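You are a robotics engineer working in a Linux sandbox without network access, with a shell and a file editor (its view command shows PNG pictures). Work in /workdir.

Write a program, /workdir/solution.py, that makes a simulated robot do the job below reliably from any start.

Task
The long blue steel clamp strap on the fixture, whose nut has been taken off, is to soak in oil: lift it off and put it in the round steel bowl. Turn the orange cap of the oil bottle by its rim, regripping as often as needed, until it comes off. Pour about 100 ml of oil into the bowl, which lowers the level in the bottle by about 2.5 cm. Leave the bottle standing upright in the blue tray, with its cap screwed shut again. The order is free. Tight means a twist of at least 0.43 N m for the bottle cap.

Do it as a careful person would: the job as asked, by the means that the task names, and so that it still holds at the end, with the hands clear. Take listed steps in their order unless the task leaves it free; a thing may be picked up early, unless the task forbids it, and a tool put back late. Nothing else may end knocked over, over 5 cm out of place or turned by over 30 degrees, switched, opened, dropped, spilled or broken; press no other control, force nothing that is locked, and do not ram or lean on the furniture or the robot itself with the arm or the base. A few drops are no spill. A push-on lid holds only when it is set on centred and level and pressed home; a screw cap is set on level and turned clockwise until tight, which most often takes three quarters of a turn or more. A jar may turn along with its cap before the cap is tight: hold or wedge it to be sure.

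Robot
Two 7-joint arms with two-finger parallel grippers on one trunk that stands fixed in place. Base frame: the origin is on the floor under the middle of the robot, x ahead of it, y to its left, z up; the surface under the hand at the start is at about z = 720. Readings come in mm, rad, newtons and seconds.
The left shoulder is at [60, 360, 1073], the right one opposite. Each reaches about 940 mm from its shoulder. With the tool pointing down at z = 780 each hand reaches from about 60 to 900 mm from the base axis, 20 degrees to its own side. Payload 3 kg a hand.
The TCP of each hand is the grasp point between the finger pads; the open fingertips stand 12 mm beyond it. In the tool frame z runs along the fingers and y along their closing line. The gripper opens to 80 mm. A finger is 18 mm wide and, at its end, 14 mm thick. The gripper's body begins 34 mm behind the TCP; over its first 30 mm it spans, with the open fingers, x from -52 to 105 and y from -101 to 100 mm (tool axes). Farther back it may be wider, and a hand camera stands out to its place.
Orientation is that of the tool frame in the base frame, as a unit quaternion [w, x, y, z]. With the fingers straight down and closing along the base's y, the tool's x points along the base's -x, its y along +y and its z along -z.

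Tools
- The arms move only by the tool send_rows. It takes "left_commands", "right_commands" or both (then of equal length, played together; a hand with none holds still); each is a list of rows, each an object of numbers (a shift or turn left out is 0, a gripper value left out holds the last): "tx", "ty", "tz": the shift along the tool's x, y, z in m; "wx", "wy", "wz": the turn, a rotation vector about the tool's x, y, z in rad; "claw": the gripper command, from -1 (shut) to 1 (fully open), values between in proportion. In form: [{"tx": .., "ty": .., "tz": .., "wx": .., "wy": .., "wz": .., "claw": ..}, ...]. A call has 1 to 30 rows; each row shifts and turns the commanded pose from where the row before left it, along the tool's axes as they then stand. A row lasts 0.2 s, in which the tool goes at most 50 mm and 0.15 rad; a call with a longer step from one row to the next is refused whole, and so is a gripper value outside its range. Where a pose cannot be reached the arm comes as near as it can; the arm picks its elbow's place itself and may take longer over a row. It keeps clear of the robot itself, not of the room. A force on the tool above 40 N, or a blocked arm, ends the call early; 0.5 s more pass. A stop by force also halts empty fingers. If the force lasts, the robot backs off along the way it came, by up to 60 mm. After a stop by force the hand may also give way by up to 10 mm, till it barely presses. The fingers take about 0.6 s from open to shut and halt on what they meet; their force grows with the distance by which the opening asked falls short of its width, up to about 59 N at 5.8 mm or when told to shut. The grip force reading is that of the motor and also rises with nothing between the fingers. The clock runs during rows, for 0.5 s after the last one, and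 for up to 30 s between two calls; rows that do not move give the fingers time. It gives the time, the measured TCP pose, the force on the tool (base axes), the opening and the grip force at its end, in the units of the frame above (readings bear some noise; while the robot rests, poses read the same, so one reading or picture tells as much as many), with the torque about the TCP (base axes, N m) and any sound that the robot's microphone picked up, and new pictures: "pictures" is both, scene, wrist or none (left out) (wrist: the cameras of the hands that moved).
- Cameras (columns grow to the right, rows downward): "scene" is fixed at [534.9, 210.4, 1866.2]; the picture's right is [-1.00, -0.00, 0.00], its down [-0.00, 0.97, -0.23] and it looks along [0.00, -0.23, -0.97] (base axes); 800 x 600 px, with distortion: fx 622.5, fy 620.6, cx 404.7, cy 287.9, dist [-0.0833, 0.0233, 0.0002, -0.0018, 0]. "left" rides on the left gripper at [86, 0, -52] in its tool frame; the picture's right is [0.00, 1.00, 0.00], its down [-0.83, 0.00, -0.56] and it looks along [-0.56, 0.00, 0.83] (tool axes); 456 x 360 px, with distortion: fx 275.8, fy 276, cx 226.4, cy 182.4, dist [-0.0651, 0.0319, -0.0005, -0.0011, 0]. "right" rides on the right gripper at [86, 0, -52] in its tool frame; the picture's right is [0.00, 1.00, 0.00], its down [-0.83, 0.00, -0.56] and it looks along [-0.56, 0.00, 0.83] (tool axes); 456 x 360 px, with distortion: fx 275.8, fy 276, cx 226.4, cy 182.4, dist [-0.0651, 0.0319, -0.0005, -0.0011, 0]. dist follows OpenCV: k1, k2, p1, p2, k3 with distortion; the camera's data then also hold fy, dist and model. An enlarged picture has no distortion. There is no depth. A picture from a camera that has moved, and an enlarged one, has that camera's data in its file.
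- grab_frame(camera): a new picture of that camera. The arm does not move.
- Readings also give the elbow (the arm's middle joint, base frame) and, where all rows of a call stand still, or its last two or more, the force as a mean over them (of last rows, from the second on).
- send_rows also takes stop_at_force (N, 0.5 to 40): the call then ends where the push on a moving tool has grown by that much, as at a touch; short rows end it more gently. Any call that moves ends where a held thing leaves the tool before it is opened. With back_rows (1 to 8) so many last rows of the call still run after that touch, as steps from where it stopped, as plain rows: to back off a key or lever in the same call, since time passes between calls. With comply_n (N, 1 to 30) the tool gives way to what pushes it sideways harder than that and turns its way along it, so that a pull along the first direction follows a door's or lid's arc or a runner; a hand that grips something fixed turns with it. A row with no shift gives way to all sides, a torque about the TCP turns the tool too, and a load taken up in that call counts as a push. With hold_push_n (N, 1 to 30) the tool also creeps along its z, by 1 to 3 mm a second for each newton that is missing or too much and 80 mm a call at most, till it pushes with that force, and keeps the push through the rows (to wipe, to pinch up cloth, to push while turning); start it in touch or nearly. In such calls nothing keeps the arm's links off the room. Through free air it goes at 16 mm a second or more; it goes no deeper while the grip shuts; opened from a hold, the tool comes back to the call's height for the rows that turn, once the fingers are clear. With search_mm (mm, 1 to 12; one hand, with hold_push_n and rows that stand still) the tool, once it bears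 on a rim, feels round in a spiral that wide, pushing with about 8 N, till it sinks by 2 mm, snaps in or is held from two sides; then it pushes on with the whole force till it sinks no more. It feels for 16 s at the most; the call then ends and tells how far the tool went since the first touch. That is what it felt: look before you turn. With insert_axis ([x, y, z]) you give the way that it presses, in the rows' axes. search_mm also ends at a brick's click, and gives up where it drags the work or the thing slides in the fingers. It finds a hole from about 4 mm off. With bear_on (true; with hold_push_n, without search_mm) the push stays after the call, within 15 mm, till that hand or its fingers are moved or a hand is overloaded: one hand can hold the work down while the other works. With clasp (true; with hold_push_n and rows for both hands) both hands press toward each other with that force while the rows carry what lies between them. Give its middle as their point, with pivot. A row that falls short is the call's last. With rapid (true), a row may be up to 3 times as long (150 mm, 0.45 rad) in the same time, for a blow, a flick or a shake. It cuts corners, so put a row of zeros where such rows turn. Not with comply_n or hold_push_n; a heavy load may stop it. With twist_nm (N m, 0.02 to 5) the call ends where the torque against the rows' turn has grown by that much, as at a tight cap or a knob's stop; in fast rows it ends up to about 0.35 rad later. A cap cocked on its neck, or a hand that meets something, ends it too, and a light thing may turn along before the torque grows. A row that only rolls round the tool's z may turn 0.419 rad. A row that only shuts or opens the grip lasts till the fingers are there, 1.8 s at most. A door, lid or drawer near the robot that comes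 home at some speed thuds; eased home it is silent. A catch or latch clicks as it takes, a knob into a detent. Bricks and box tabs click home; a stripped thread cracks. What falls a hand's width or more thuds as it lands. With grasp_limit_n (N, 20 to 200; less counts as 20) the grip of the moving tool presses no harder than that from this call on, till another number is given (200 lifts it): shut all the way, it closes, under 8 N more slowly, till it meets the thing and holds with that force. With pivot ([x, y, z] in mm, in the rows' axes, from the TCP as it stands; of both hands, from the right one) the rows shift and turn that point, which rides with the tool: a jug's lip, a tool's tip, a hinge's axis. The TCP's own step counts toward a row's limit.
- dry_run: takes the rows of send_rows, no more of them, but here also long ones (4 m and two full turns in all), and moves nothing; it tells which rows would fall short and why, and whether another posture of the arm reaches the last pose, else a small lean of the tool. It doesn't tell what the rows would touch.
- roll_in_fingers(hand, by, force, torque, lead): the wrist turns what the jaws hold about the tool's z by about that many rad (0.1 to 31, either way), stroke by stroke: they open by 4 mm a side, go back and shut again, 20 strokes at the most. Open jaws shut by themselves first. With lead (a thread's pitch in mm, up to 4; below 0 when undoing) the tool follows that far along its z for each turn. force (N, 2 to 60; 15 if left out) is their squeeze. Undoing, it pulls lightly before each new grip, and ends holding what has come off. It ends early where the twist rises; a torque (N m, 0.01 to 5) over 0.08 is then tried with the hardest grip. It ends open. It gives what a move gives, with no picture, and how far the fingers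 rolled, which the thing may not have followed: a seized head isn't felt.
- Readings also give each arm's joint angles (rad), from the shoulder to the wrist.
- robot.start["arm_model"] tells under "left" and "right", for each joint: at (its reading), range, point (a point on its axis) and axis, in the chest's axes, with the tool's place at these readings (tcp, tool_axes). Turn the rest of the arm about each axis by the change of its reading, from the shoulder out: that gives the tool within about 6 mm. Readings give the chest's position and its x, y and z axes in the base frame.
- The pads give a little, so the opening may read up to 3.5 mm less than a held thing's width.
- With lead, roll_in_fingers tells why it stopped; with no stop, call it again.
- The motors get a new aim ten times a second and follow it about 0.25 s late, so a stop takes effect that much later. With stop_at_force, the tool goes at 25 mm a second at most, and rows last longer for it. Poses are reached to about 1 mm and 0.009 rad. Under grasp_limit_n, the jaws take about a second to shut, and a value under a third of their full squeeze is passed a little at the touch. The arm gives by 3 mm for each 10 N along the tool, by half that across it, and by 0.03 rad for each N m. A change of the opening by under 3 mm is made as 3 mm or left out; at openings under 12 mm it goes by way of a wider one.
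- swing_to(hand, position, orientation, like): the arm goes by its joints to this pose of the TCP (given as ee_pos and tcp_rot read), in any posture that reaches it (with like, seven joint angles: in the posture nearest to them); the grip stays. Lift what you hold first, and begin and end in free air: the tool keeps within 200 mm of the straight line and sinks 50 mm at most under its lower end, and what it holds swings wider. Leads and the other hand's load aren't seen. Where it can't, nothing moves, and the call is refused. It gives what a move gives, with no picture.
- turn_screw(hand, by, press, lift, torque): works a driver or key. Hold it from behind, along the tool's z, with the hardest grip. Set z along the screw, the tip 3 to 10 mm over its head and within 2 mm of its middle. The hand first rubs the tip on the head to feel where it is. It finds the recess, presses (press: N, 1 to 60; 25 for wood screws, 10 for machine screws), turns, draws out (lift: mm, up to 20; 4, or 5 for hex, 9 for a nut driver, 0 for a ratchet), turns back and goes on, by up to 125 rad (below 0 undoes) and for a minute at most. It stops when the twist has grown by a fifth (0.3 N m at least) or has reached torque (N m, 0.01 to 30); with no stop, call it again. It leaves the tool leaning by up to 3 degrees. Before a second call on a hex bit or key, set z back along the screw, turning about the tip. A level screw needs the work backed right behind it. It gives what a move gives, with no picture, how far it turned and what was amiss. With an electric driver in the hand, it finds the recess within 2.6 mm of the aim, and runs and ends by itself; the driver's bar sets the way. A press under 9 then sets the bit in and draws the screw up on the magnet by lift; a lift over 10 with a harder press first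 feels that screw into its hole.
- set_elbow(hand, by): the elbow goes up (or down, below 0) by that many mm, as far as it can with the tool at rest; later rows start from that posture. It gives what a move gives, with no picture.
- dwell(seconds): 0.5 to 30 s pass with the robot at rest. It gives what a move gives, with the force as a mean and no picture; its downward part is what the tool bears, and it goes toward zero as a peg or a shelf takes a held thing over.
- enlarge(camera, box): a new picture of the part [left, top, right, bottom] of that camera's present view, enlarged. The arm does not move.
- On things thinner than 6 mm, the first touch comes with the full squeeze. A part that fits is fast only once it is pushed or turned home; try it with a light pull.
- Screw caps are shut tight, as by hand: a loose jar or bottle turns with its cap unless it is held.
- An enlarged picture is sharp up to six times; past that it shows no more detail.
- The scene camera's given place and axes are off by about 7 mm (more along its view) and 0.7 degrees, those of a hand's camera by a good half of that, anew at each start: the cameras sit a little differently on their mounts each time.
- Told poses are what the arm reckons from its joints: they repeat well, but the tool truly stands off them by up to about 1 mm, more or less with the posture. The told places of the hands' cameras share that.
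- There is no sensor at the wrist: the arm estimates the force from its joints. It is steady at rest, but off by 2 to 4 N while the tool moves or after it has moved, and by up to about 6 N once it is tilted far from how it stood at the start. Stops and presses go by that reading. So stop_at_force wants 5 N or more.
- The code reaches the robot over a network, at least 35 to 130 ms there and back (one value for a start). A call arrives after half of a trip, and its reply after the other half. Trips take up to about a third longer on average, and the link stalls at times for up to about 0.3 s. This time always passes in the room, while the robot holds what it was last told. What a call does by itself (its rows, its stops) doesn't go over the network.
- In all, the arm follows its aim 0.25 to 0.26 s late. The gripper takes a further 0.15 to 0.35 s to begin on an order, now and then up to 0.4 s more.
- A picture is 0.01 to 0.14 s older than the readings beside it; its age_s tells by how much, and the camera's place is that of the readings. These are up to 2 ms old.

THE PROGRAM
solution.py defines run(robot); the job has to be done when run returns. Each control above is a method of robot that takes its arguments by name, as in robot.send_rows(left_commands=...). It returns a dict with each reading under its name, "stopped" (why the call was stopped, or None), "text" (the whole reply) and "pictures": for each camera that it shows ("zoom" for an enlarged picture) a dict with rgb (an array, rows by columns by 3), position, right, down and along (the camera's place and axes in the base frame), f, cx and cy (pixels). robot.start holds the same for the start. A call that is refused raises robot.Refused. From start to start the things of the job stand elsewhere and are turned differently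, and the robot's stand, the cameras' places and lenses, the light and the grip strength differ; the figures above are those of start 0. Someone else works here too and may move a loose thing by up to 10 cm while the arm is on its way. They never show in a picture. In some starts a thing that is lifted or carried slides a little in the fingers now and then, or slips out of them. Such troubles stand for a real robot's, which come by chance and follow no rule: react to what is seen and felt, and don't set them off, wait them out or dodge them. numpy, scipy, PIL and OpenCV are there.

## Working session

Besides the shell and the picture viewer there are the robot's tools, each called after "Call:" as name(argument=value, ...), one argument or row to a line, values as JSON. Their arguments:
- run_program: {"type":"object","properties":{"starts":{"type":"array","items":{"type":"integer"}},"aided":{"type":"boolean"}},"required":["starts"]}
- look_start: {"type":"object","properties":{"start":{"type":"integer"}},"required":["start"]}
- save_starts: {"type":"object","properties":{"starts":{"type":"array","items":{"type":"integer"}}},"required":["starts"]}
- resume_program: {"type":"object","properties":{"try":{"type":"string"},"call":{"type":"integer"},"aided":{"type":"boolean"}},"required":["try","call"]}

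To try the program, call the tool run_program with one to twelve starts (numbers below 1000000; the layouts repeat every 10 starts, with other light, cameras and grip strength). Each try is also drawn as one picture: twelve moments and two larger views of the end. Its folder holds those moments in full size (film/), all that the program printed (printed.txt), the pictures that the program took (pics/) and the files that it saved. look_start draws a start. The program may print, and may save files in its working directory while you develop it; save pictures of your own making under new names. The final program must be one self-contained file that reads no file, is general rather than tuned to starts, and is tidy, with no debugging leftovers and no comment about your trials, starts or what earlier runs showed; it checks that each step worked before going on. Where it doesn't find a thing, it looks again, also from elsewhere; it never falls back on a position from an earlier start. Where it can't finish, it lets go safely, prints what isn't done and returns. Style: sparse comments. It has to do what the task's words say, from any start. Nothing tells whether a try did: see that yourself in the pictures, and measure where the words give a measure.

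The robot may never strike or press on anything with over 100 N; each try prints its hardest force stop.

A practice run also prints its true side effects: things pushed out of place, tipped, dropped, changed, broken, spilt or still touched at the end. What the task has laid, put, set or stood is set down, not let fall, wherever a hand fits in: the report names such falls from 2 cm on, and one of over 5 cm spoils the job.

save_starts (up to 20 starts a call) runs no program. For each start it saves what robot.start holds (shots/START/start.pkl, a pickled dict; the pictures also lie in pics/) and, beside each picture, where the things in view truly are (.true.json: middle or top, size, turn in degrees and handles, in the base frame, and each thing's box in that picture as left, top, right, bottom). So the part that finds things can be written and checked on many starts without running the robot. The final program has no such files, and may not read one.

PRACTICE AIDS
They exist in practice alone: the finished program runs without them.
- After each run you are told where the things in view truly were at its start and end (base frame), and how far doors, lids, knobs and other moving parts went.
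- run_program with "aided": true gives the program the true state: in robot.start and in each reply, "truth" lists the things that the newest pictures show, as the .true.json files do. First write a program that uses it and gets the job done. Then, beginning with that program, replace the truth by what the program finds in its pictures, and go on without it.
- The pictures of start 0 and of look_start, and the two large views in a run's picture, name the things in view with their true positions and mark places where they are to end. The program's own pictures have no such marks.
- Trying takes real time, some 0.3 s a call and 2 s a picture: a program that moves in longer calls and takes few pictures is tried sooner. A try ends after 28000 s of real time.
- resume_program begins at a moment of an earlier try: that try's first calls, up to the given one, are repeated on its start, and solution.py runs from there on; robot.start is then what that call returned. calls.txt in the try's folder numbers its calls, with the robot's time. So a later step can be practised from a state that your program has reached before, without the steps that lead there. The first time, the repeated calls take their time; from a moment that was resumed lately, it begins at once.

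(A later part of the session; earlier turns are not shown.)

```bash
cd /workdir; cat > v/lay.py <<'E'
import json,glob
for L in range(10):
    th={}
    for f in glob.glob('shots/*/pics/000_*.true.json'):
        i=int(f.split('/')[1])
        if i%10!=L: continue
        for t in json.load(open(f))['things']:
            th[t['name']]=t
    print('---',L, '; '.join(f"{n}:{[int(a) for a in t.get('centre',t.get('top'))[:2]]},{int(t['yaw'])}" for n,t in th.items() if n in('long stop strap','rinse bowl','way oil bottle','hardware tray','nut tray','spanner','chip brush','ball-nose milling tool')))
names={}
for f in glob.glob('shots/*/pics/000_*.true.json'):
    for t in json.load(open(f))['things']:
        names[t['name']]=(t.get('centre',t.get('top')),t['size'],t.get('foot_top_z'))
for n,v in names.items(): print(n,v)
E
python3 v/lay.py
python3 -c "
from PIL import Image
im=Image.new('RGB',(456*4,360*3))
for k in range(6):
    for j,c in enumerate(['left','right']):
        im.paste(Image.open(f'shots/{k+1}/pics/000_{c}.png'),(((k%2)*2+j)*456,(k//2)*360))
im.save('v/h.png')
"
```

```text
--- 0 long stop strap:[839, 120],-79; rinse bowl:[426, 147],173; way oil bottle:[404, -33],90; nut tray:[340, -175],-34; spanner:[503, -150],-78; chip brush:[643, -170],-98; hardware tray:[340, -175],-34
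--- 1 long stop strap:[839, 120],-79; rinse bowl:[302, 174],22; way oil bottle:[308, -84],53; nut tray:[304, -245],-86; ball-nose milling tool:[675, 154],8
--- 2 long stop strap:[939, 270],-79; rinse bowl:[482, 356],121; way oil bottle:[421, 41],-163; spanner:[533, 0],-78; chip brush:[673, -20],-98; nut tray:[394, -267],155
--- 3 long stop strap:[839, 20],-79; rinse bowl:[311, 8],173; way oil bottle:[366, -226],68; nut tray:[361, -627],176; hardware tray:[361, -627],176
--- 4 long stop strap:[839, 120],-79; rinse bowl:[461, 163],71; way oil bottle:[253, 98],-133; nut tray:[411, -406],108; chip brush:[557, -170],-98
--- 5 long stop strap:[839, 20],-79; rinse bowl:[388, 211],25; way oil bottle:[346, -95],155; nut tray:[407, -336],22; ball-nose milling tool:[675, 54],8
--- 6 long stop strap:[839, 70],-79; rinse bowl:[343, 35],-146; way oil bottle:[299, -250],143; nut tray:[287, -673],154
--- 7 long stop strap:[839, 20],-79; rinse bowl:[382, 255],-148; way oil bottle:[457, -127],-11; nut tray:[396, -382],158; ball-nose milling tool:[675, 54],8; spanner:[560, -164],-78
--- 8 long stop strap:[839, 70],-79; rinse bowl:[307, 270],-19; way oil bottle:[249, -17],-162; nut tray:[280, -254],179; chip brush:[566, -220],-98; spanner:[427, -200],-78
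--- 9 long stop strap:[839, 120],-79; rinse bowl:[322, 109],170; way oil bottle:[321, -121],31; nut tray:[351, -352],-140
long stop strap ([839.0, 120.0, 950.0], [157.0, 38.0, 20.0], [940.0, 960.0])
rinse bowl ([302.0, 174.0, 760.0], [212.0, 207.0, 81.0], [720.0, 801.0])
way oil bottle ([308.0, -84.0, 814.0], [74.0, 74.0, 188.0], [720.0, 908.0])
nut tray ([304.0, -245.0, 724.0], [154.0, 104.0], None)
bottle cap ([308.0, -84.0, 903.0], [36.0, 36.0, 16.0], [895.0, 911.0])
front left clamp stud ([845.0, 88.0, 948.0], [22.0, 26.0, 66.0], [915.0, 981.0])
hardware tray ([340.0, -175.0, 735.0], [160.0, 110.0, 30.0], [720.0, 750.0])
chip brush ([566.0, -220.0, 728.0], [220.0, 51.0, 17.0], [720.0, 737.0])
spanner ([503.0, -150.0, 725.0], [235.0, 44.0, 12.0], [718.0, 733.0])
front left flange nut ([700.0, 250.0, 729.0], [23.0, 26.0, 18.0], [720.0, 738.0])
ball-nose milling tool ([675.0, 154.0, 750.0], [63.0, 63.0, 192.0], [712.0, 789.0])
aluminium test block ([580.0, 470.0, 740.0], [100.0, 70.0, 40.0], [720.0, 760.0])
tyre mould segment ([1019.0, -132.0, 1006.0], [405.0, 300.0, 132.0], [940.0, 1072.0])
front right flange nut ([942.0, -403.0, 971.0], [23.0, 26.0, 18.0], [962.0, 980.0])
front right clamp stud ([942.0, -403.0, 956.0], [22.0, 26.0, 82.0], [915.0, 996.0])
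```

View /workdir/v/h.png

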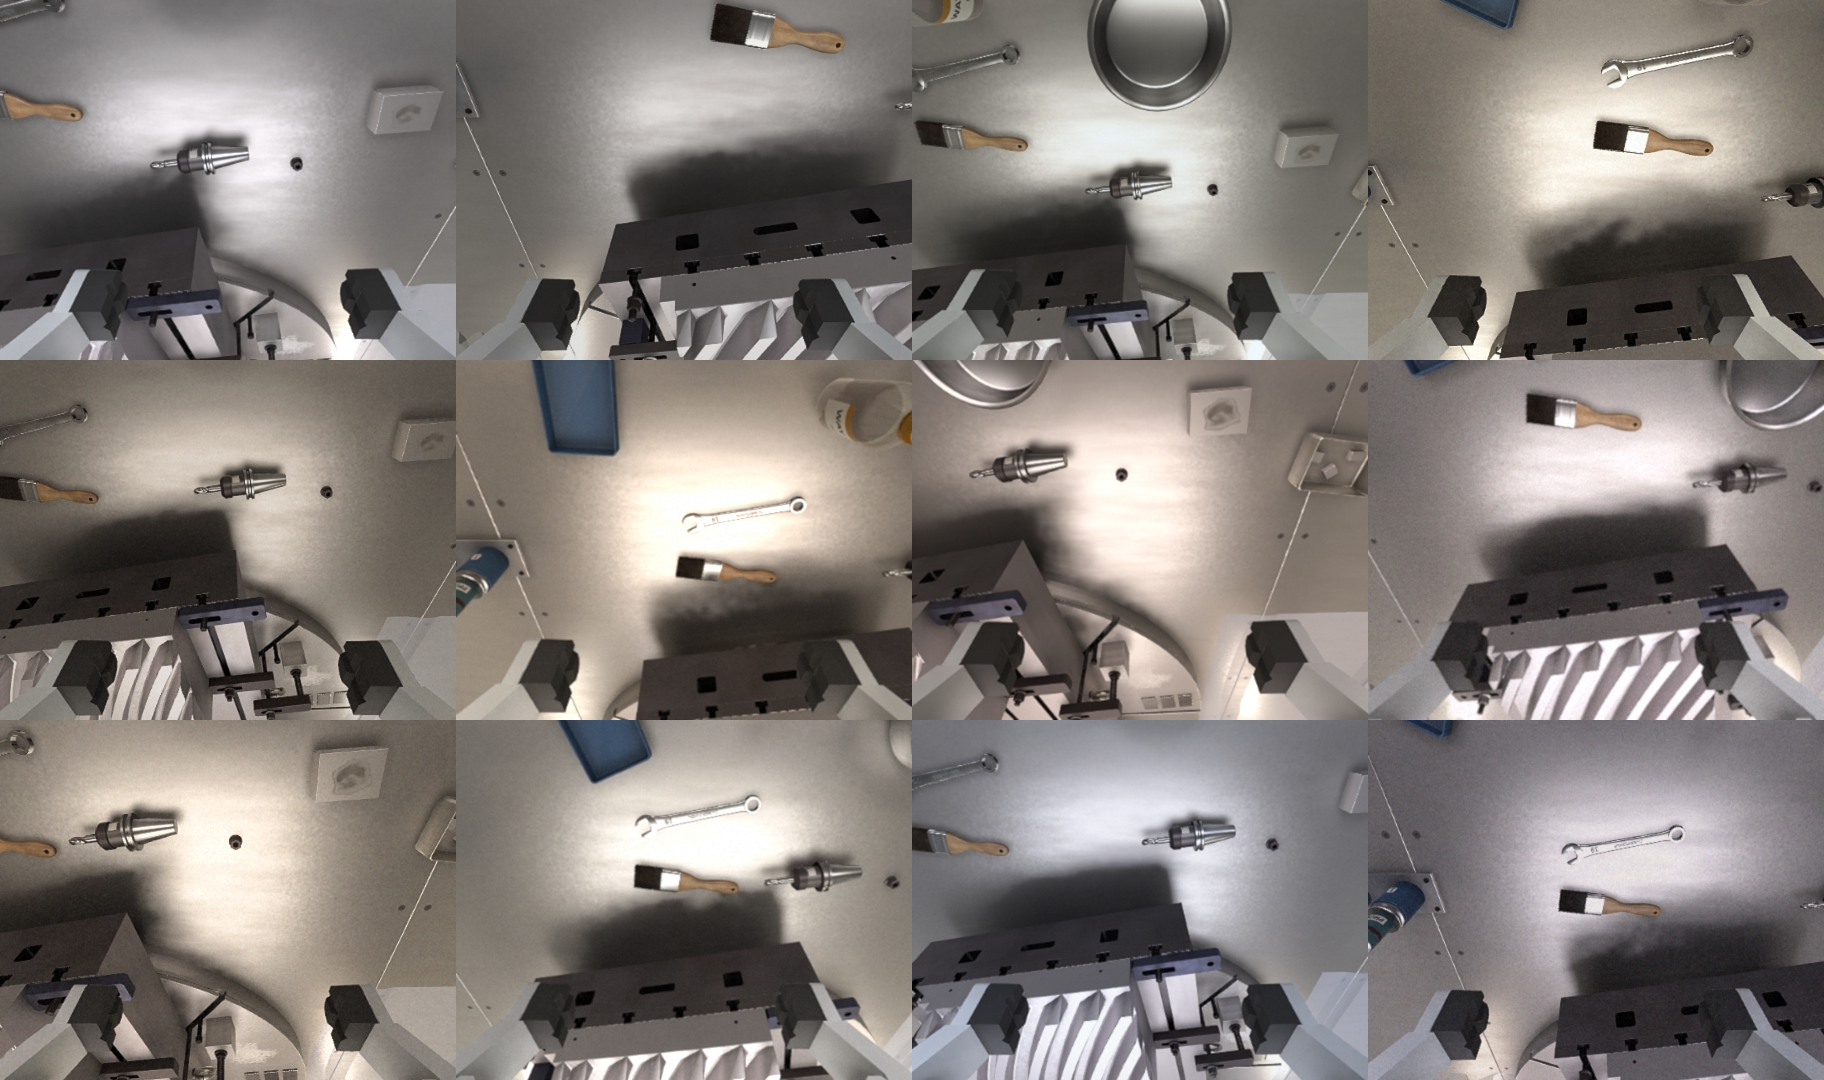

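```bash
cd /workdir; cat > lib0.py <<'E'
import numpy as np, cv2, time, pickle
from scipy.spatial.transform import Rotation as Rot
def V(*a): return np.array(a,float)
def unit(v): return np.asarray(v,float)/np.linalg.norm(v)
def q2R(q): return Rot.from_quat([q[1],q[2],q[3],q[0]]).as_matrix()
def R2q(R):
    x,y,z,w=Rot.from_matrix(R).as_quat(); return [float(w),float(x),float(y),float(z)]
def rv(v): return Rot.from_rotvec(v).as_matrix()
def frame(z,x):
    z=unit(z); x=unit(np.asarray(x,float)-z*np.dot(x,z)); return np.c_[x,np.cross(z,x),z]
def down(yaw=0.): return rv([0,0,yaw])@np.diag([-1.,1,-1])
class Bot:
    def __init__(s,robot):
        s.r=robot; s.last=robot.start; s.cmd={}
        for h in('left','right'): s.sync(h)
    def sync(s,h): s.cmd[h]=s.pose(h)
    def pose(s,h): return np.array(s.last[h+'_ee_pos'],float),q2R(s.last[h+'_tcp_rot'])
    def call(s,name,**k):
        o=getattr(s.r,name)(**k)
        if 'left_ee_pos' in o: s.last=o
        if o.get('stopped'): print(name,'STOPPED',o['stopped'])
        return o
    def rows(s,h,p,R=None,step=45.,turn=.14,claw=None):
        p0,R0=s.pose(h); R=R0 if R is None else R
        w=Rot.from_matrix(R0.T@R).as_rotvec()
        n=max(1,int(np.ceil(max(np.linalg.norm(p-p0)/step,np.linalg.norm(w)/turn))))
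        out=[]
        for i in range(n):
            Ri=R0@rv(w*i/n); d=Ri.T@(p-p0)/n/1000
            r=dict(zip(('tx','ty','tz','wx','wy','wz'),map(float,[*d,*(w/n)])))
            if claw is not None: r['claw']=claw
            out.append(r)
        return out
    def move(s,h,p,R=None,step=45.,turn=.14,claw=None,**k):
        rows=s.rows(h,np.asarray(p,float),R,step,turn,claw)
        for i in range(0,len(rows),30):
            o=s.call('send_rows',**{h+'_commands':rows[i:i+30]},**k)
            if o.get('stopped'): break
        pp,RR=s.pose(h)
        print(h,'t',o['t'],'err',np.round(pp-p,1),'' if R is None else np.round(np.linalg.norm(Rot.from_matrix(RR.T@R).as_rotvec()),3),'q',o[h+'_joint angles'],'F',o[h+'_force'],'open',o[h+'_opening'])
        return o
    def swing(s,h,p,R,like=None):
        k={} if like is None else {'like':[float(a) for a in like]}
        o=s.call('swing_to',hand=h,position=[float(a) for a in p],orientation=R2q(R),**k)
        print(h,'swing t',o['t'],'err',np.round(s.pose(h)[0]-p,1),'q',o[h+'_joint angles'])
        return o
    def grip(s,h,c,n=1,**k):
        return s.call('send_rows',**{h+'_commands':[{'claw':c}]*n},**k)
E
cat > kin.py <<'E'
import numpy as np
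from scipy.spatial.transform import Rotation as Rot
def rot(a,t):
    K=np.array([[0,-a[2],a[1]],[a[2],0,-a[0]],[-a[1],a[0],0]])
    return np.eye(3)+np.sin(t)*K+(1-np.cos(t))*K@K
class Kin:
    def __init__(s,start,h):
        m=start['arm_model'][h]; C=np.array(start['chest axes']).T; c=np.array(start['chest position'])
        s.at=np.array(m['at']); s.lo,s.hi=np.array(m['range']).T
        s.pt=np.array(m['point'])@C.T+c; s.ax=np.array(m['axis'])@C.T; s.ax/=np.linalg.norm(s.ax,axis=1)[:,None]
        s.p=C@m['tcp']+c; s.R=C@np.array(m['tool_axes']).T
    def fk(s,q):
        R=np.eye(3); t=np.zeros(3); P=[];A=[]
        for i in range(7):
            P.append(R@s.pt[i]+t); A.append(R@s.ax[i])
            r=rot(s.ax[i],q[i]-s.at[i]); t=t+R@(s.pt[i]-r@s.pt[i]); R=R@r
        return R@s.p+t,R@s.R,np.array(P),np.array(A)
    def ik(s,p,R,q0,n=100,m=.05):
        q=np.array(q0,float)
        for _ in range(n):
            pp,RR,P,A=s.fk(q)
            e=np.r_[(p-pp)/300,Rot.from_matrix(R@RR.T).as_rotvec()]
            if np.linalg.norm(e)<1e-3: return q
            J=np.r_[np.cross(A,pp-P).T/300,A.T]
            d=J.T@np.linalg.solve(J@J.T+.002*np.eye(6),e)
            d*=min(1,.4/np.abs(d).max())
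            q=np.clip(q+d,s.lo+m,s.hi-m)
        return None
E
python3 - <<'E'
import pickle,numpy as np
from kin import *; from lib0 import *
st=pickle.load(open('shots/0/start.pkl','rb'))
np.set_printoptions(precision=2,suppress=True,linewidth=160)
for h in ('left','right'):
    k=Kin(st,h); p,R,P,A=k.fk(np.zeros(7)); print(p,R,P,A,sep='\n')
k=Kin(st,'right')
rng=np.random.default_rng(0)
for az in (0,30,60,90,120):
  for el in (0,15):
    z=V(np.cos(np.radians(az))*np.cos(np.radians(el)),np.sin(np.radians(az))*np.cos(np.radians(el)),-np.sin(np.radians(el)))
    R=frame(z,[0,0,1]); p=V(404,-33,810)
    best=None
    for t in range(40):
        q=k.ik(p,R,rng.uniform(k.lo,k.hi))
        if q is None: continue
        P=k.fk(q)[2]
        if P[3][2]<950: continue
        mg=min((q-k.lo).min(),(k.hi-q).min())
        if best is None or mg>best[0]: best=(mg,q,P[3],P[4])
    print(az,el,best)
E
```

```text
[ -27.75  359.86 1980.07]
[[ 1.  0.  0.]
 [-0.  1. -0.]
 [-0.  0.  1.]]
[[  60.17  359.89 1073.  ]
 [  60.17  359.89 1073.  ]
 [  60.16  359.92 1388.96]
 [ 142.69  359.86 1389.01]
 [  60.2   359.9  1773.01]
 [  60.2   359.9  1773.01]
 [ -27.83  359.87 1880.07]]
[[ 0.  0. -1.]
 [ 0.  1.  0.]
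 [-0. -0. -1.]
 [ 0.  1.  0.]
 [-0.  0. -1.]
 [ 0.  1.  0.]
 [-0.  0. -1.]]
[ -28.08 -360.09 1979.92]
[[ 1.  0. -0.]
 [-0.  1. -0.]
 [ 0.  0.  1.]]
[[  60.03 -360.11 1073.  ]
 [  60.03 -360.11 1073.  ]
 [  60.06 -360.15 1388.97]
 [ 142.52 -360.14 1389.  ]
 [  60.02 -360.14 1772.97]
 [  60.02 -360.14 1772.97]
 [ -28.01 -360.09 1879.92]]
[[ 0.  0.  1.]
 [ 0.  1.  0.]
 [ 0.  0.  1.]
 [ 0.  1.  0.]
 [-0. -0.  1.]
 [ 0.  1. -0.]
 [-0. -0.  1.]]
0 0 (np.float64(0.6036155671720973), array([ 2.21,  1.06, -0.9 ,  2.43, -1.57,  0.81,  0.1 ]), array([ -67.96,  -80.16, 1182.14]), array([197.05, -24.56, 897.69]))
0 15 (np.float64(0.5618238709498526), array([ 2.02,  0.76, -0.87,  2.48, -1.81,  0.75,  0.03]), array([   5.59, -101.61, 1265.04]), array([226.88, -29.99, 948.59]))
30 0 (np.float64(0.47446273435863917), array([-0.87, -1.19,  2.26,  2.56, -2.22,  1.01,  0.72]), array([ -92.15,  -79.81, 1143.2 ]), array([195.57, -85.92, 875.95]))
30 15 (np.float64(0.25470749501410905), array([-1.21, -0.71,  2.31,  2.62, -2.61,  1.01,  0.44]), array([  28.67, -107.25, 1277.28]), array([229.82, -89.92, 940.42]))
60 0 (np.float64(0.43433135519412547), array([-0.33,  0.81,  0.64,  2.6 ,  2.33,  1.33, -0.41]), array([ 335.08, -400.74, 1244.33]), array([ 330.96, -229.79,  890.77]))
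60 15 (np.float64(0.3362643128601439), array([-0.82,  1.18,  1.04,  2.54,  2.53,  0.67, -0.88]), array([ 322.3 , -536.31, 1155.61]), array([ 370.17, -227.57,  917.65]))
90 0 (np.float64(0.6112755900021201), array([-0.17,  0.73,  0.47,  2.43,  1.75,  1.27, -0.01]), array([ 327.16, -369.52, 1260.64]), array([ 404.79, -239.94,  898.12]))
90 15 (np.float64(0.5421509467989885), array([0.38, 0.49, 0.04, 2.49, 1.94, 1.23, 0.15]), array([ 263.71, -274.78, 1313.61]), array([ 391.09, -210.34,  947.74]))
120 0 (np.float64(0.7404200095800795), array([ 1.06,  0.99, -0.75,  2.14,  1.75,  2.15,  0.24]), array([ 255.09, -129.12, 1196.53]), array([ 489.5 , -222.6 ,  895.61]))
120 15 (np.float64(0.8075465785777047), array([ 0.91,  0.7 , -0.54,  2.23,  1.55,  1.66,  0.28]), array([ 251.9 , -184.17, 1270.22]), array([ 472.21, -199.11,  945.44]))
```

```bash
cd /workdir; cat > e1.py <<'E'
def run(robot):
    b=Bot(robot)
    st=robot.start
    print([ (t['name'],t.get('centre')) for t in st['truth']] if isinstance(st['truth'],list) else st['truth'])
    kr=Kin(st,'right')
    B=V(404,-33,720)
    # left: above the strap
    b.move('left',V(760,140,1150),down(0))
    robot.grab_frame(camera='left')
    b.move('left',V(850,120,1080),down(np.radians(11)))
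    robot.grab_frame(camera='left')
    b.move('left',V(839,120,1080),down(np.radians(11-90)))
    robot.grab_frame(camera='left')
    b.move('left',V(600,330,1100),down(0))
    robot.grab_frame(camera='scene')
    R=frame([0,1,0],[0,0,1])
    p=V(404,-200,900); q=kr.ik(p,R,[-0.17,0.73,0.47,2.43,1.75,1.27,0])
    b.swing('right',p,R,q)
    robot.grab_frame(camera='right')
    b.move('right',V(404,-150,840),R)
    robot.grab_frame(camera='right')
    robot.enlarge(camera='right',box=[140,0,320,180])
    b.move('right',V(404,-100,820),R)
    robot.grab_frame(camera='right')
    robot.grab_frame(camera='scene')
    # left: camera level, looking at the bottle from the front left
    a=np.radians(34)
    d=unit(V(-1,-.35,0))
    R2=frame(d*np.cos(a)+V(0,0,-np.sin(a)),[0,0,-1])
    cam=B-d*190+V(0,0,130)
    p=cam-R2@V(86,0,-52)
    print(p)
    b.move('left',V(600,330,1100),down(0))
    b.move('left',V(520,150,980),down(0))
    robot.grab_frame(camera='left')
    b.move('left',V(520,-20,1000),down(0))
    robot.grab_frame(camera='left')
    b.move('left',V(424,-33,1000),down(0))
    robot.grab_frame(camera='left')
E
cat lib0.py kin.py e1.py > solution.py
```

```text
(no output)
```

Call:
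run_program(
  starts=[0],
  aided=true,
)

```text
start 0: the program ran to its end; ended at 18 s after 23 calls; force stops 0; side effects: none; picture: runs/002_start0/film.png
truly, at the start (base frame, mm): long stop strap middle [839.0, 120.0, 950.0], turned -79.0 degrees; rinse bowl middle [426.0, 147.0, 760.0], turned 173.0 degrees; way oil bottle middle [404.0, -33.0, 814.0], turned 90.0 degrees; nut tray top [340.0, -175.0, 724.0], turned -34.0 degrees; bottle cap middle [404.0, -33.0, 903.0], turned 90.0 degrees; spanner middle [503.0, -150.0, 725.0], turned -78.0 degrees; chip brush middle [643.0, -170.0, 728.0], turned -98.0 degrees; hardware tray middle [340.0, -175.0, 735.0], turned -34.0 degrees
truly, at the end (base frame, mm): long stop strap middle [839.0, 120.0, 950.0], turned -79.0 degrees; rinse bowl middle [426.0, 147.0, 760.0], turned 173.0 degrees; way oil bottle middle [404.0, -33.0, 814.0], turned 90.0 degrees; bottle cap middle [404.0, -33.0, 903.0], turned 90.0 degrees; hardware tray middle [340.0, -175.0, 735.0], turned -34.0 degrees; spanner middle [503.0, -150.0, 725.0], turned -78.0 degrees; chip brush middle [643.0, -170.0, 728.0], turned -98.0 degrees; ball-nose milling tool middle [675.0, 154.0, 750.0], turned 8.0 degrees; front left clamp stud middle [845.0, 88.0, 948.0], turned -79.0 degrees
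[('long stop strap', [839.0, 120.0, 950.0]), ('rinse bowl', [426.0, 147.0, 760.0]), ('way oil bottle', [404.0, -33.0, 814.0]), ('nut tray', None), ('bottle cap', [404.0, -33.0, 903.0]), ('spanner', [503.0, -150.0, 725.0]), ('chip brush', [643.0, -170.0, 728.0]), ('hardware tray', [340.0, -175.0, 735.0])]
left t 2.0 err [-0.2  1.   0.7] 0.002 q [0.209, 0.691, 0.18, 0.86, -0.113, 1.599, 0.344] F [0.4, 0.0, -0.5] open 80.1
left t 3.0 err [-66.6  15.2  50.6] 0.14 q [0.258, 0.937, 0.145, 0.473, -0.117, 1.73, 0.379] F [-0.5, 0.7, 0.6] open 80.1
left t 3.8 err [-54.6  14.3  48. ] 1.365 q [0.265, 0.979, 0.147, 0.407, -0.122, 1.756, 0.309] F [0.3, 1.6, 0.6] open 80.1
left t 7.2 err [-0.4 -0.4  0.5] 0.004 q [0.091, -0.042, -0.033, 2.042, -0.002, 1.141, 0.054] F [1.1, 1.3, -0.4] open 80.1
right swing t 9.8 err [ 0.1 -0.2 -0.2] q [-0.473, 0.332, 0.319, 2.637, 1.382, 1.501, 0.199]
right t 10.8 err [0.1 0.8 0.4] 0.005 q [-0.38, 0.562, 0.36, 2.548, 1.485, 1.389, 0.079] F [2.0, -1.3, -0.6] open 80.1
right t 11.9 err [ 0.1 -0.4 -0.1] 0.006 q [-0.305, 0.656, 0.415, 2.499, 1.6, 1.323, 0.024] F [2.6, -1.6, -2.1] open 80.1
[ 4.97252693e+02 -3.61557573e-01  8.92219200e+02]
left t 13.5 err [-1.5  1.5  0.1] 0.006 q [0.087, -0.047, -0.035, 2.049, -0.002, 1.138, 0.059] F [0.9, -0.8, -0.7] open 80.1
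left t 15.2 err [-0.3  0.2 -0.7] 0.006 q [0.264, -0.003, 0.166, 2.328, -0.005, 0.819, 0.433] F [-0.3, 1.4, 0.1] open 80.1
left t 16.6 err [-0.5  0.2  1. ] 0.005 q [0.422, 0.225, 0.283, 1.972, -0.075, 0.958, 0.745] F [0.9, -0.3, -1.1] open 80.1
left t 17.8 err [ 0.1  0.4 -0.5] 0.009 q [0.478, 0.047, 0.347, 2.211, -0.021, 0.88, 0.833] F [3.8, 1.2, 0.4] open 80.1
```

```bash
cd /workdir; ls runs/002_start0 runs/002_start0/pics; cat > v/mos.py <<'E'
import sys,glob
from PIL import Image,ImageDraw
def mos(files,out,cols=3,w=456,h=360):
    rows=(len(files)+cols-1)//cols
    im=Image.new('RGB',(w*cols,h*rows))
    for k,f in enumerate(files):
        a=Image.open(f).convert('RGB'); s=min(w/a.width,h/a.height); a=a.resize((int(a.width*s),int(a.height*s)),Image.LANCZOS)
        ImageDraw.Draw(a).text((3,3),'/'.join(f.split('/')[-3:]).replace('/pics','').replace('.png',''),fill=(255,255,0))
        im.paste(a,((k%cols)*w,(k//cols)*h))
    im.save(out)
if __name__=='__main__':
    mos(sys.argv[5:],sys.argv[1],int(sys.argv[2]),int(sys.argv[3]),int(sys.argv[4]))
E
python3 v/mos.py v/a.png 3 600 474 $(ls runs/002_start0/pics/*.png | grep -v 000_ | grep -v scene)
```

```text
runs/002_start0:
calls.txt
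film
film.png
pics
printed.txt
solution.py

runs/002_start0/pics:
000_left.json
000_left.png
000_right.json
000_right.png
000_scene.json
000_scene.png
002_left.json
002_left.png
004_left.json
004_left.png
006_left.json
006_left.png
009_scene.json
009_scene.png
011_right.json
011_right.png
013_right.json
013_right.png
014_zoom.json
014_zoom.png
016_right.json
016_right.png
017_scene.json
017_scene.png
020_left.json
020_left.png
022_left.json
022_left.png
025_left.json
025_left.png
```

View /workdir/v/a.png

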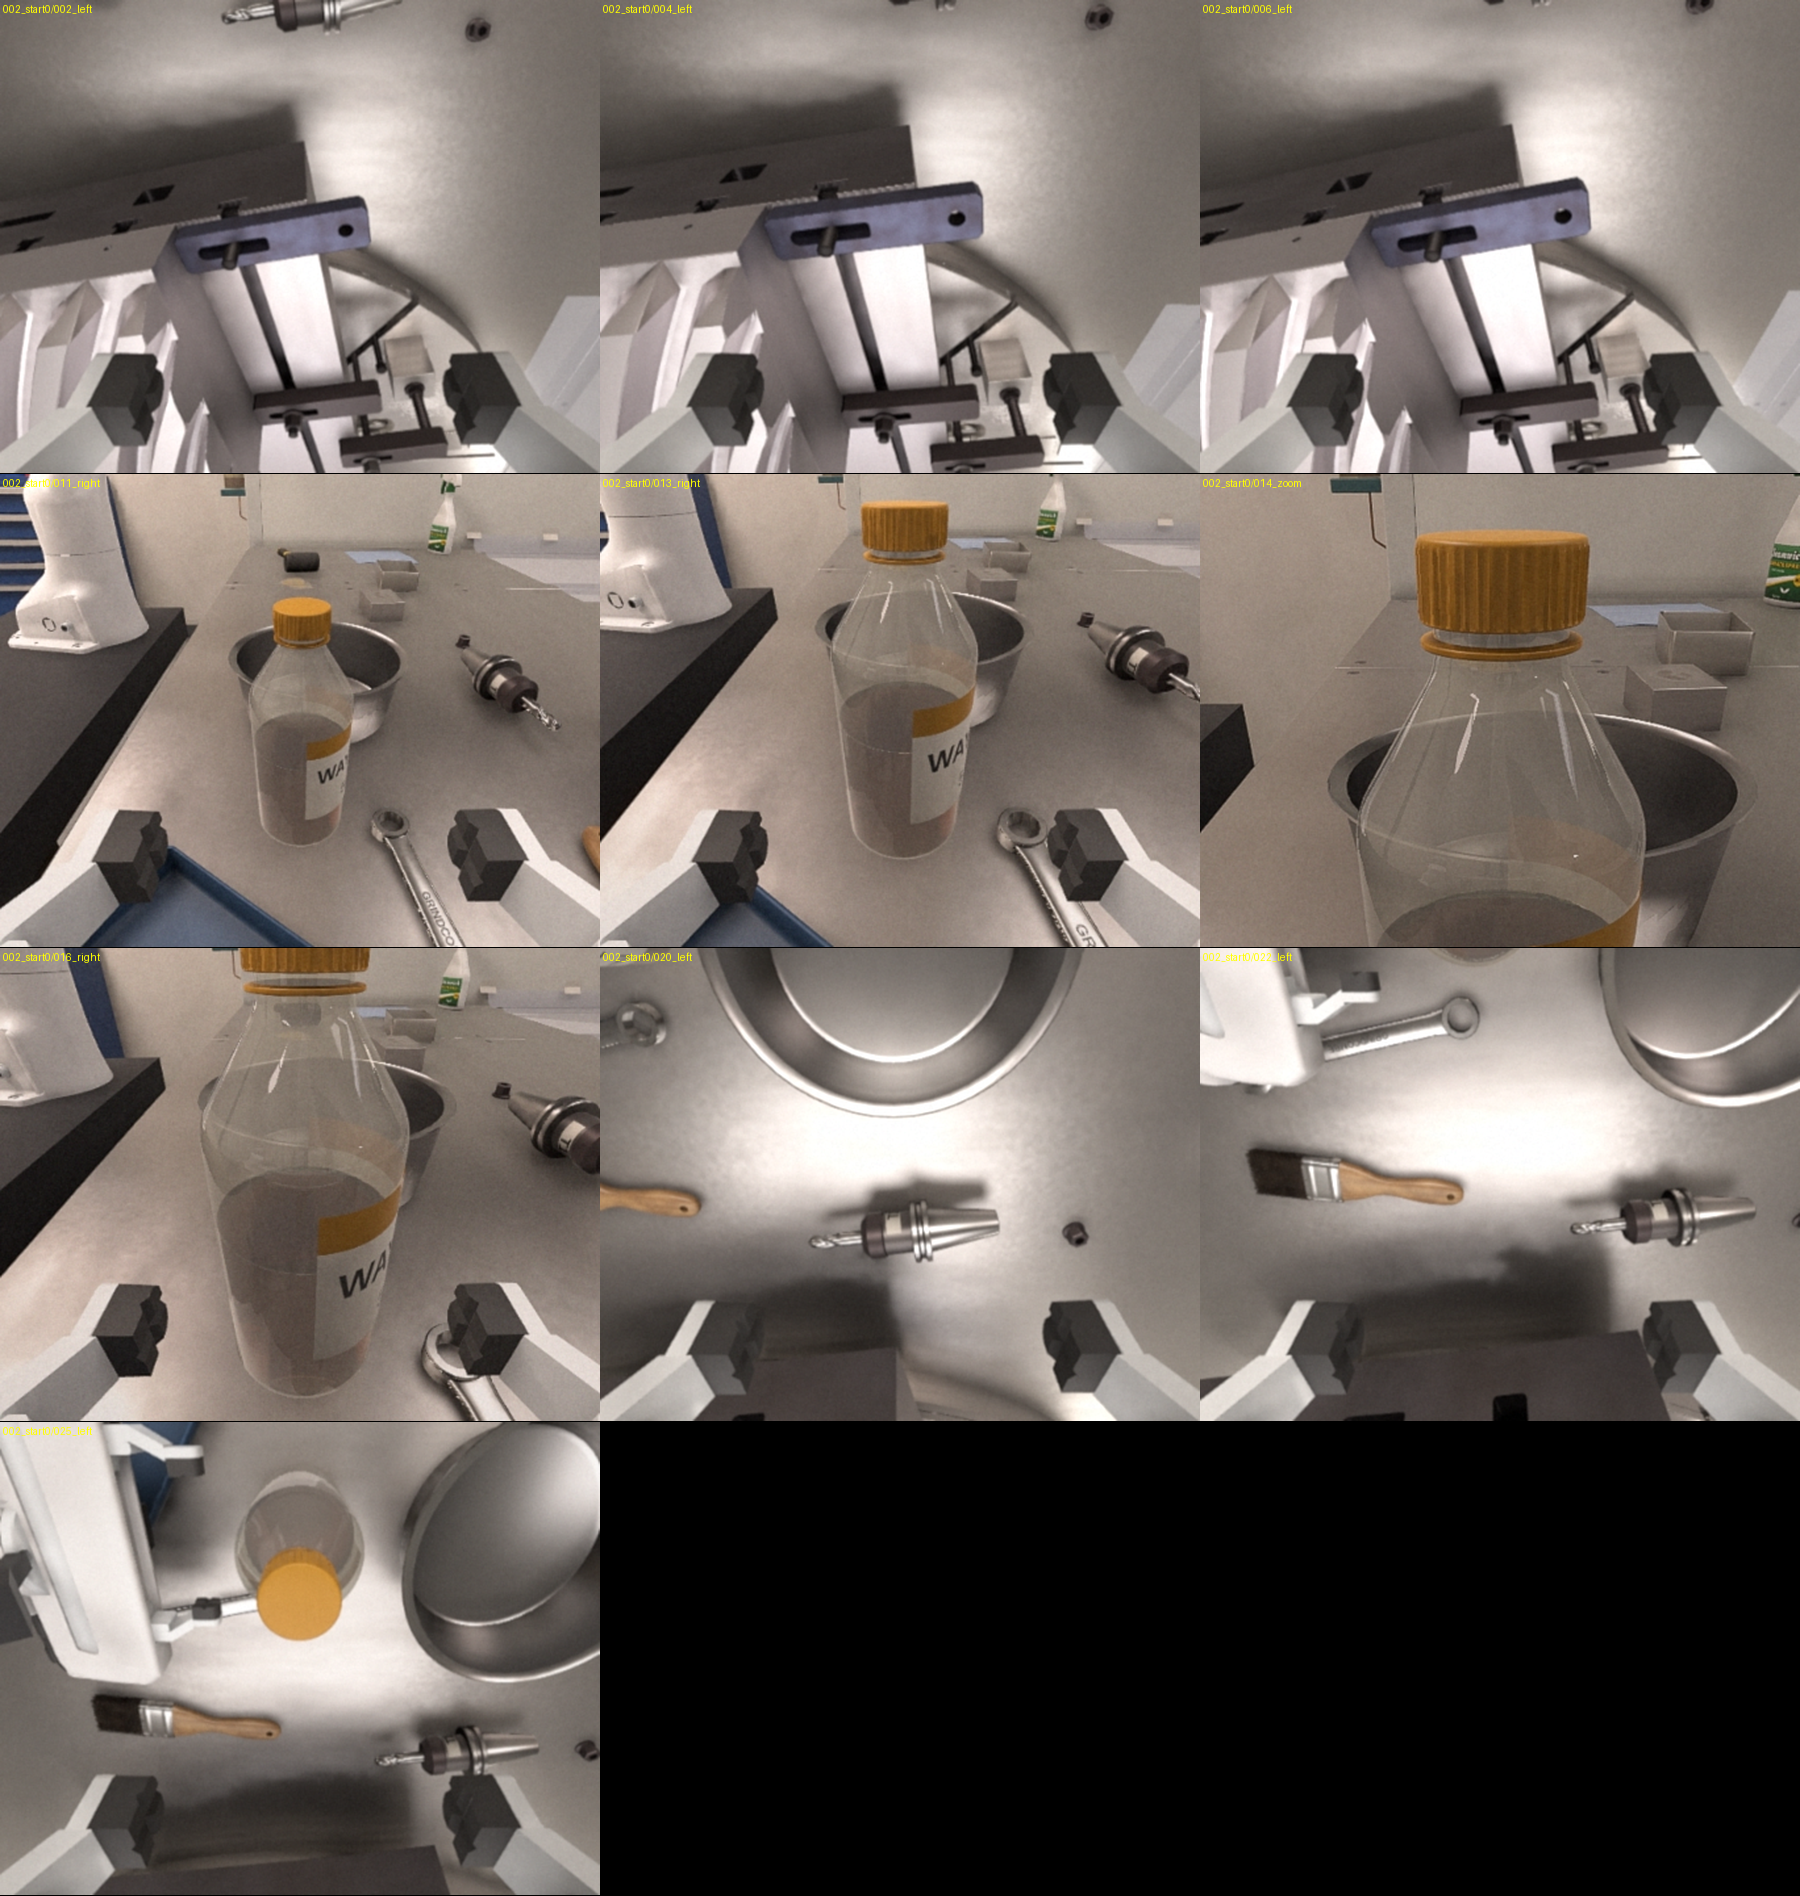

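```bash
cd /workdir; cat >> lib0.py <<'E'
def project(c,P):
    P=np.asarray(P,float)-np.array(c['position']); x=P@np.array(c['right']); y=P@np.array(c['down']); z=P@np.array(c['along'])
    x=x/z;y=y/z
    if c.get('dist') is not None:
        k1,k2,p1,p2,k3=c['dist']; r=x*x+y*y; g=1+k1*r+k2*r*r+k3*r**3
        x,y=x*g+2*p1*x*y+p2*(r+2*x*x),y*g+p1*(r+2*y*y)+2*p2*x*y
    return np.stack([c['f']*x+c['cx'],c.get('fy',c['f'])*y+c['cy']],-1)
def ray(c,uv):
    uv=np.asarray(uv,float); K=np.array([[c['f'],0,c['cx']],[0,c.get('fy',c['f']),c['cy']],[0,0,1]])
    n=cv2.undistortPoints(uv.reshape(-1,1,2),K,np.array(c['dist'] if c.get('dist') is not None else [0.]*5,float)).reshape(uv.shape)
    return n[...,:1]*np.array(c['right'])+n[...,1:]*np.array(c['down'])+np.array(c['along'])
def onz(c,uv,z):
    d=ray(c,uv); p=np.array(c['position']); return p+d*((z-p[2])/d[...,2:])
E
cat > e2.py <<'E'
def best(k,p,R):
    rng=np.random.default_rng(0); best=None
    for t in range(40):
        q=k.ik(p,R,rng.uniform(k.lo,k.hi))
        if q is None: continue
        P=k.fk(q)[2]
        if P[3][2]<1100: continue
        mg=min((q-k.lo).min(),(k.hi-q).min())-.1*np.linalg.norm(q-k.at)
        if best is None or mg>best[0]: best=(mg,q)
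    return best[1]
def run(robot):
    b=Bot(robot)
    st=robot.start
    kr=Kin(st,'right'); c=st['pictures']['scene']
    b.move('left',V(350,560,1150),down(0))
    p=V(534,-20,1080); d=unit(c['position']-p)
    z=unit(np.cross([1,0,0],d))*-1
    print(z)
    for x in (d,V(1,0,0),-d):
        R=frame(z,x)
        try:
            b.swing('right',p,R,best(kr,p,R))
        except Exception as e:
            print(e); continue
        u=project(c,p-z*90)
        o=robot.enlarge(camera='scene',box=[int(u[0]-130),int(u[1]-110),int(u[0]+130),int(u[1]+110)])
        print({k:v for k,v in o['pictures']['zoom'].items() if k!='rgb'},o['pictures']['zoom']['rgb'].shape, list(o))
        pickle.dump((b.pose('right'),o['pictures']['zoom']),open(f'h{int(x[2]*1.5)+1}.pkl','wb'))
E
cat lib0.py kin.py e2.py > solution.py
```

```text
(no output)
```

Call:
run_program(
  starts=[0],
  aided=true,
)

```text
start 0: the program ran to its end; ended at 16 s after 7 calls; force stops 0; side effects: none; picture: runs/003_start0/film.png
truly, at the start (base frame, mm): long stop strap middle [839.0, 120.0, 950.0], turned -79.0 degrees; rinse bowl middle [426.0, 147.0, 760.0], turned 173.0 degrees; way oil bottle middle [404.0, -33.0, 814.0], turned 90.0 degrees; nut tray top [340.0, -175.0, 724.0], turned -34.0 degrees; bottle cap middle [404.0, -33.0, 903.0], turned 90.0 degrees; spanner middle [503.0, -150.0, 725.0], turned -78.0 degrees; chip brush middle [643.0, -170.0, 728.0], turned -98.0 degrees; hardware tray middle [340.0, -175.0, 735.0], turned -34.0 degrees
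truly, at the end (base frame, mm): long stop strap middle [839.0, 120.0, 950.0], turned -79.0 degrees; rinse bowl middle [426.0, 147.0, 760.0], turned 173.0 degrees; way oil bottle middle [404.0, -33.0, 814.0], turned 90.0 degrees; nut tray top [340.0, -175.0, 724.0], turned -34.0 degrees; bottle cap middle [404.0, -33.0, 903.0], turned 90.0 degrees; front left clamp stud middle [845.0, 88.0, 948.0], turned -79.0 degrees; spanner middle [503.0, -150.0, 725.0], turned -78.0 degrees; chip brush middle [643.0, -170.0, 728.0], turned -98.0 degrees; ball-nose milling tool middle [675.0, 154.0, 750.0], turned 8.0 degrees; hardware tray middle [340.0, -175.0, 735.0], turned -34.0 degrees
left t 2.2 err [-1.2  0.4  0.8] 0.005 q [-0.187, -0.705, -0.333, 2.477, -0.215, 1.347, -0.398] F [1.2, -1.4, -0.4] open 80.1
[-0.          0.95964104 -0.2812278 ]
right swing t 5.5 err [ 0.3  0.3 -0.2] q [0.251, 0.037, 0.119, 2.264, 1.592, 1.108, 0.89]
{'position': array([ 534.9,  210.4, 1866.2]), 'right': array([-1.    , -0.0023,  0.    ]), 'down': array([-0.0022,  0.9733, -0.2294]), 'along': array([ 5.000e-04, -2.294e-01, -9.733e-01]), 'f': 1674.0, 'cx': 398.4, 'cy': 579.6, 'age_s': 0.08} (602, 800, 3) ['stopped', 'text', '2.69 times; it has an f, cx and cy of its own', 'truth', 'pictures']
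right swing t 12.5 err [ 0.   0.  -0.4] q [2.096, -1.126, -1.503, 2.389, 0.284, 0.25, -3.138]
{'position': array([ 534.9,  210.4, 1866.2]), 'right': array([-1.    , -0.0023,  0.    ]), 'down': array([-0.0022,  0.9733, -0.2294]), 'along': array([ 5.000e-04, -2.294e-01, -9.733e-01]), 'f': 1674.0, 'cx': 398.4, 'cy': 579.6, 'age_s': 0.088} (602, 800, 3) ['stopped', 'text', '2.69 times; it has an f, cx and cy of its own', 'truth', 'pictures']
right swing t 16.1 err [ 0.5  0.2 -0.4] q [0.833, 0.04, -0.466, 2.265, 1.606, 1.121, -2.251]
{'position': array([ 534.9,  210.4, 1866.2]), 'right': array([-1.    , -0.0023,  0.    ]), 'down': array([-0.0022,  0.9733, -0.2294]), 'along': array([ 5.000e-04, -2.294e-01, -9.733e-01]), 'f': 1674.0, 'cx': 398.4, 'cy': 579.6, 'age_s': 0.085} (602, 800, 3) ['stopped', 'text', '2.69 times; it has an f, cx and cy of its own', 'truth', 'pictures']
```

```bash
cd /workdir; ls runs/003_start0; python3 - <<'E'
import pickle,numpy as np,cv2
from lib0 import *
out=[]
S=3
for i,(ax,off) in enumerate([(1,0),(0,0),(1,0)]):
    (p,R),c=pickle.load(open(f'runs/003_start0/h{[2,1,0][i]}.pkl','rb'))
    a=np.arange(-130*S,130*S)/S; z=np.arange(-250*S,30*S)/S
    A,Z=np.meshgrid(a,z)
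    P=p+A[...,None]*R[:,ax]+Z[...,None]*R[:,2]
    uv=project(c,P).astype(np.float32)
    im=cv2.remap(c['rgb'],uv[...,0],uv[...,1],cv2.INTER_CUBIC)
    for t in range(-120,130,20):
        cv2.line(im,((t+130)*S,0),((t+130)*S,im.shape[0]),(255,0,0) if t==0 else (0,160,255),1); cv2.putText(im,str(t),((t+130)*S+2,12),0,.4,(255,255,0))
    for t in range(-240,30,20):
        cv2.line(im,(0,(t+250)*S),(im.shape[1],(t+250)*S),(255,0,0) if t==0 else (0,160,255),1); cv2.putText(im,str(t),(2,(t+250)*S-2),0,.4,(255,255,0))
    out.append(im)
cv2.imwrite('v/a.png',np.hstack(out[:2])[...,::-1])
E
```

```text
calls.txt
film
film.png
h0.pkl
h1.pkl
h2.pkl
pics
printed.txt
solution.py
```

View /workdir/v/a.png

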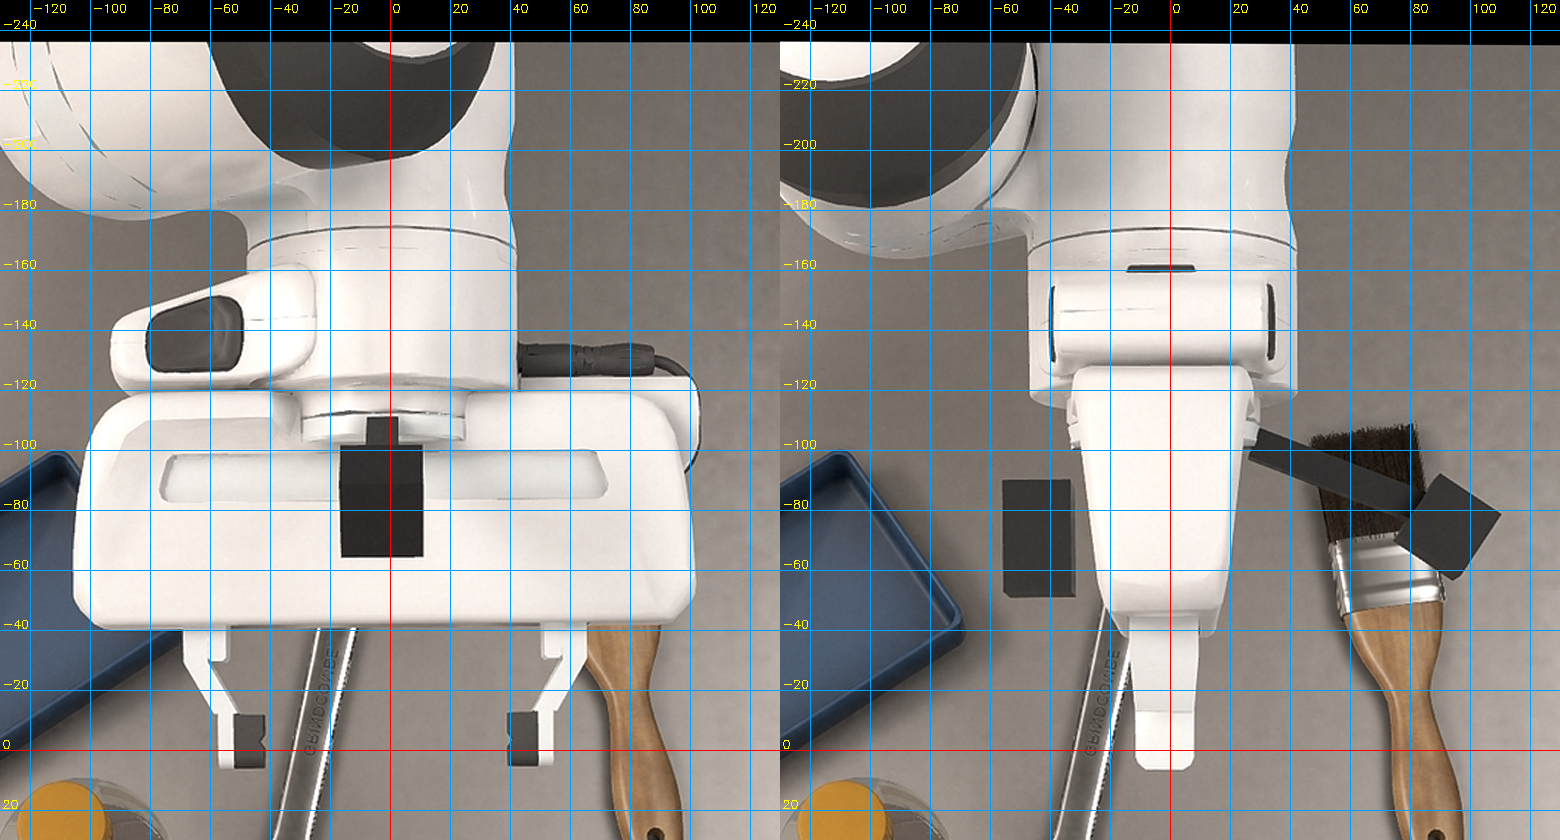

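```bash
cd /workdir; cat > e3.py <<'E'
def tr(o,*names):
    for t in o.get('truth') or []:
        if t['name'] in names: print('   ',{k:v for k,v in t.items() if k!='box'})
def run(robot):
    b=Bot(robot)
    st=robot.start
    kr=Kin(st,'right')
    B=V(404,-33,720)
    R=frame([0,1,0],[0,0,1])
    p=V(404,-200,900); q=kr.ik(p,R,[-0.17,0.73,0.47,2.43,1.75,1.27,0])
    b.swing('right',p,R,q)
    b.move('right',V(404,-130,810),R)
    b.move('right',V(404,-90,810),R)
    robot.grab_frame(camera='right')
    b.move('right',V(404,-38,810),R,step=5,stop_at_force=6)
    o=b.grip('right',-1); print(o['text'])
    o=robot.grab_frame(camera='right'); tr(o,'way oil bottle','bottle cap')
    b.move('left',V(404,-33,980),down(0),claw=.3)
    robot.grab_frame(camera='left')
    b.move('left',V(404,-33,925),down(0))
    b.move('left',V(404,-33,908),down(0),step=5,stop_at_force=8)
    robot.grab_frame(camera='left')
    o=b.call('roll_in_fingers',hand='left',by=-15.,force=40.,torque=1.5,lead=-3.); print(o['text'])
    o=robot.grab_frame(camera='left'); tr(o,'way oil bottle','bottle cap')
    o=robot.grab_frame(camera='scene'); tr(o,'way oil bottle','bottle cap')
E
cat lib0.py kin.py e3.py > solution.py
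```

```text
(no output)
```

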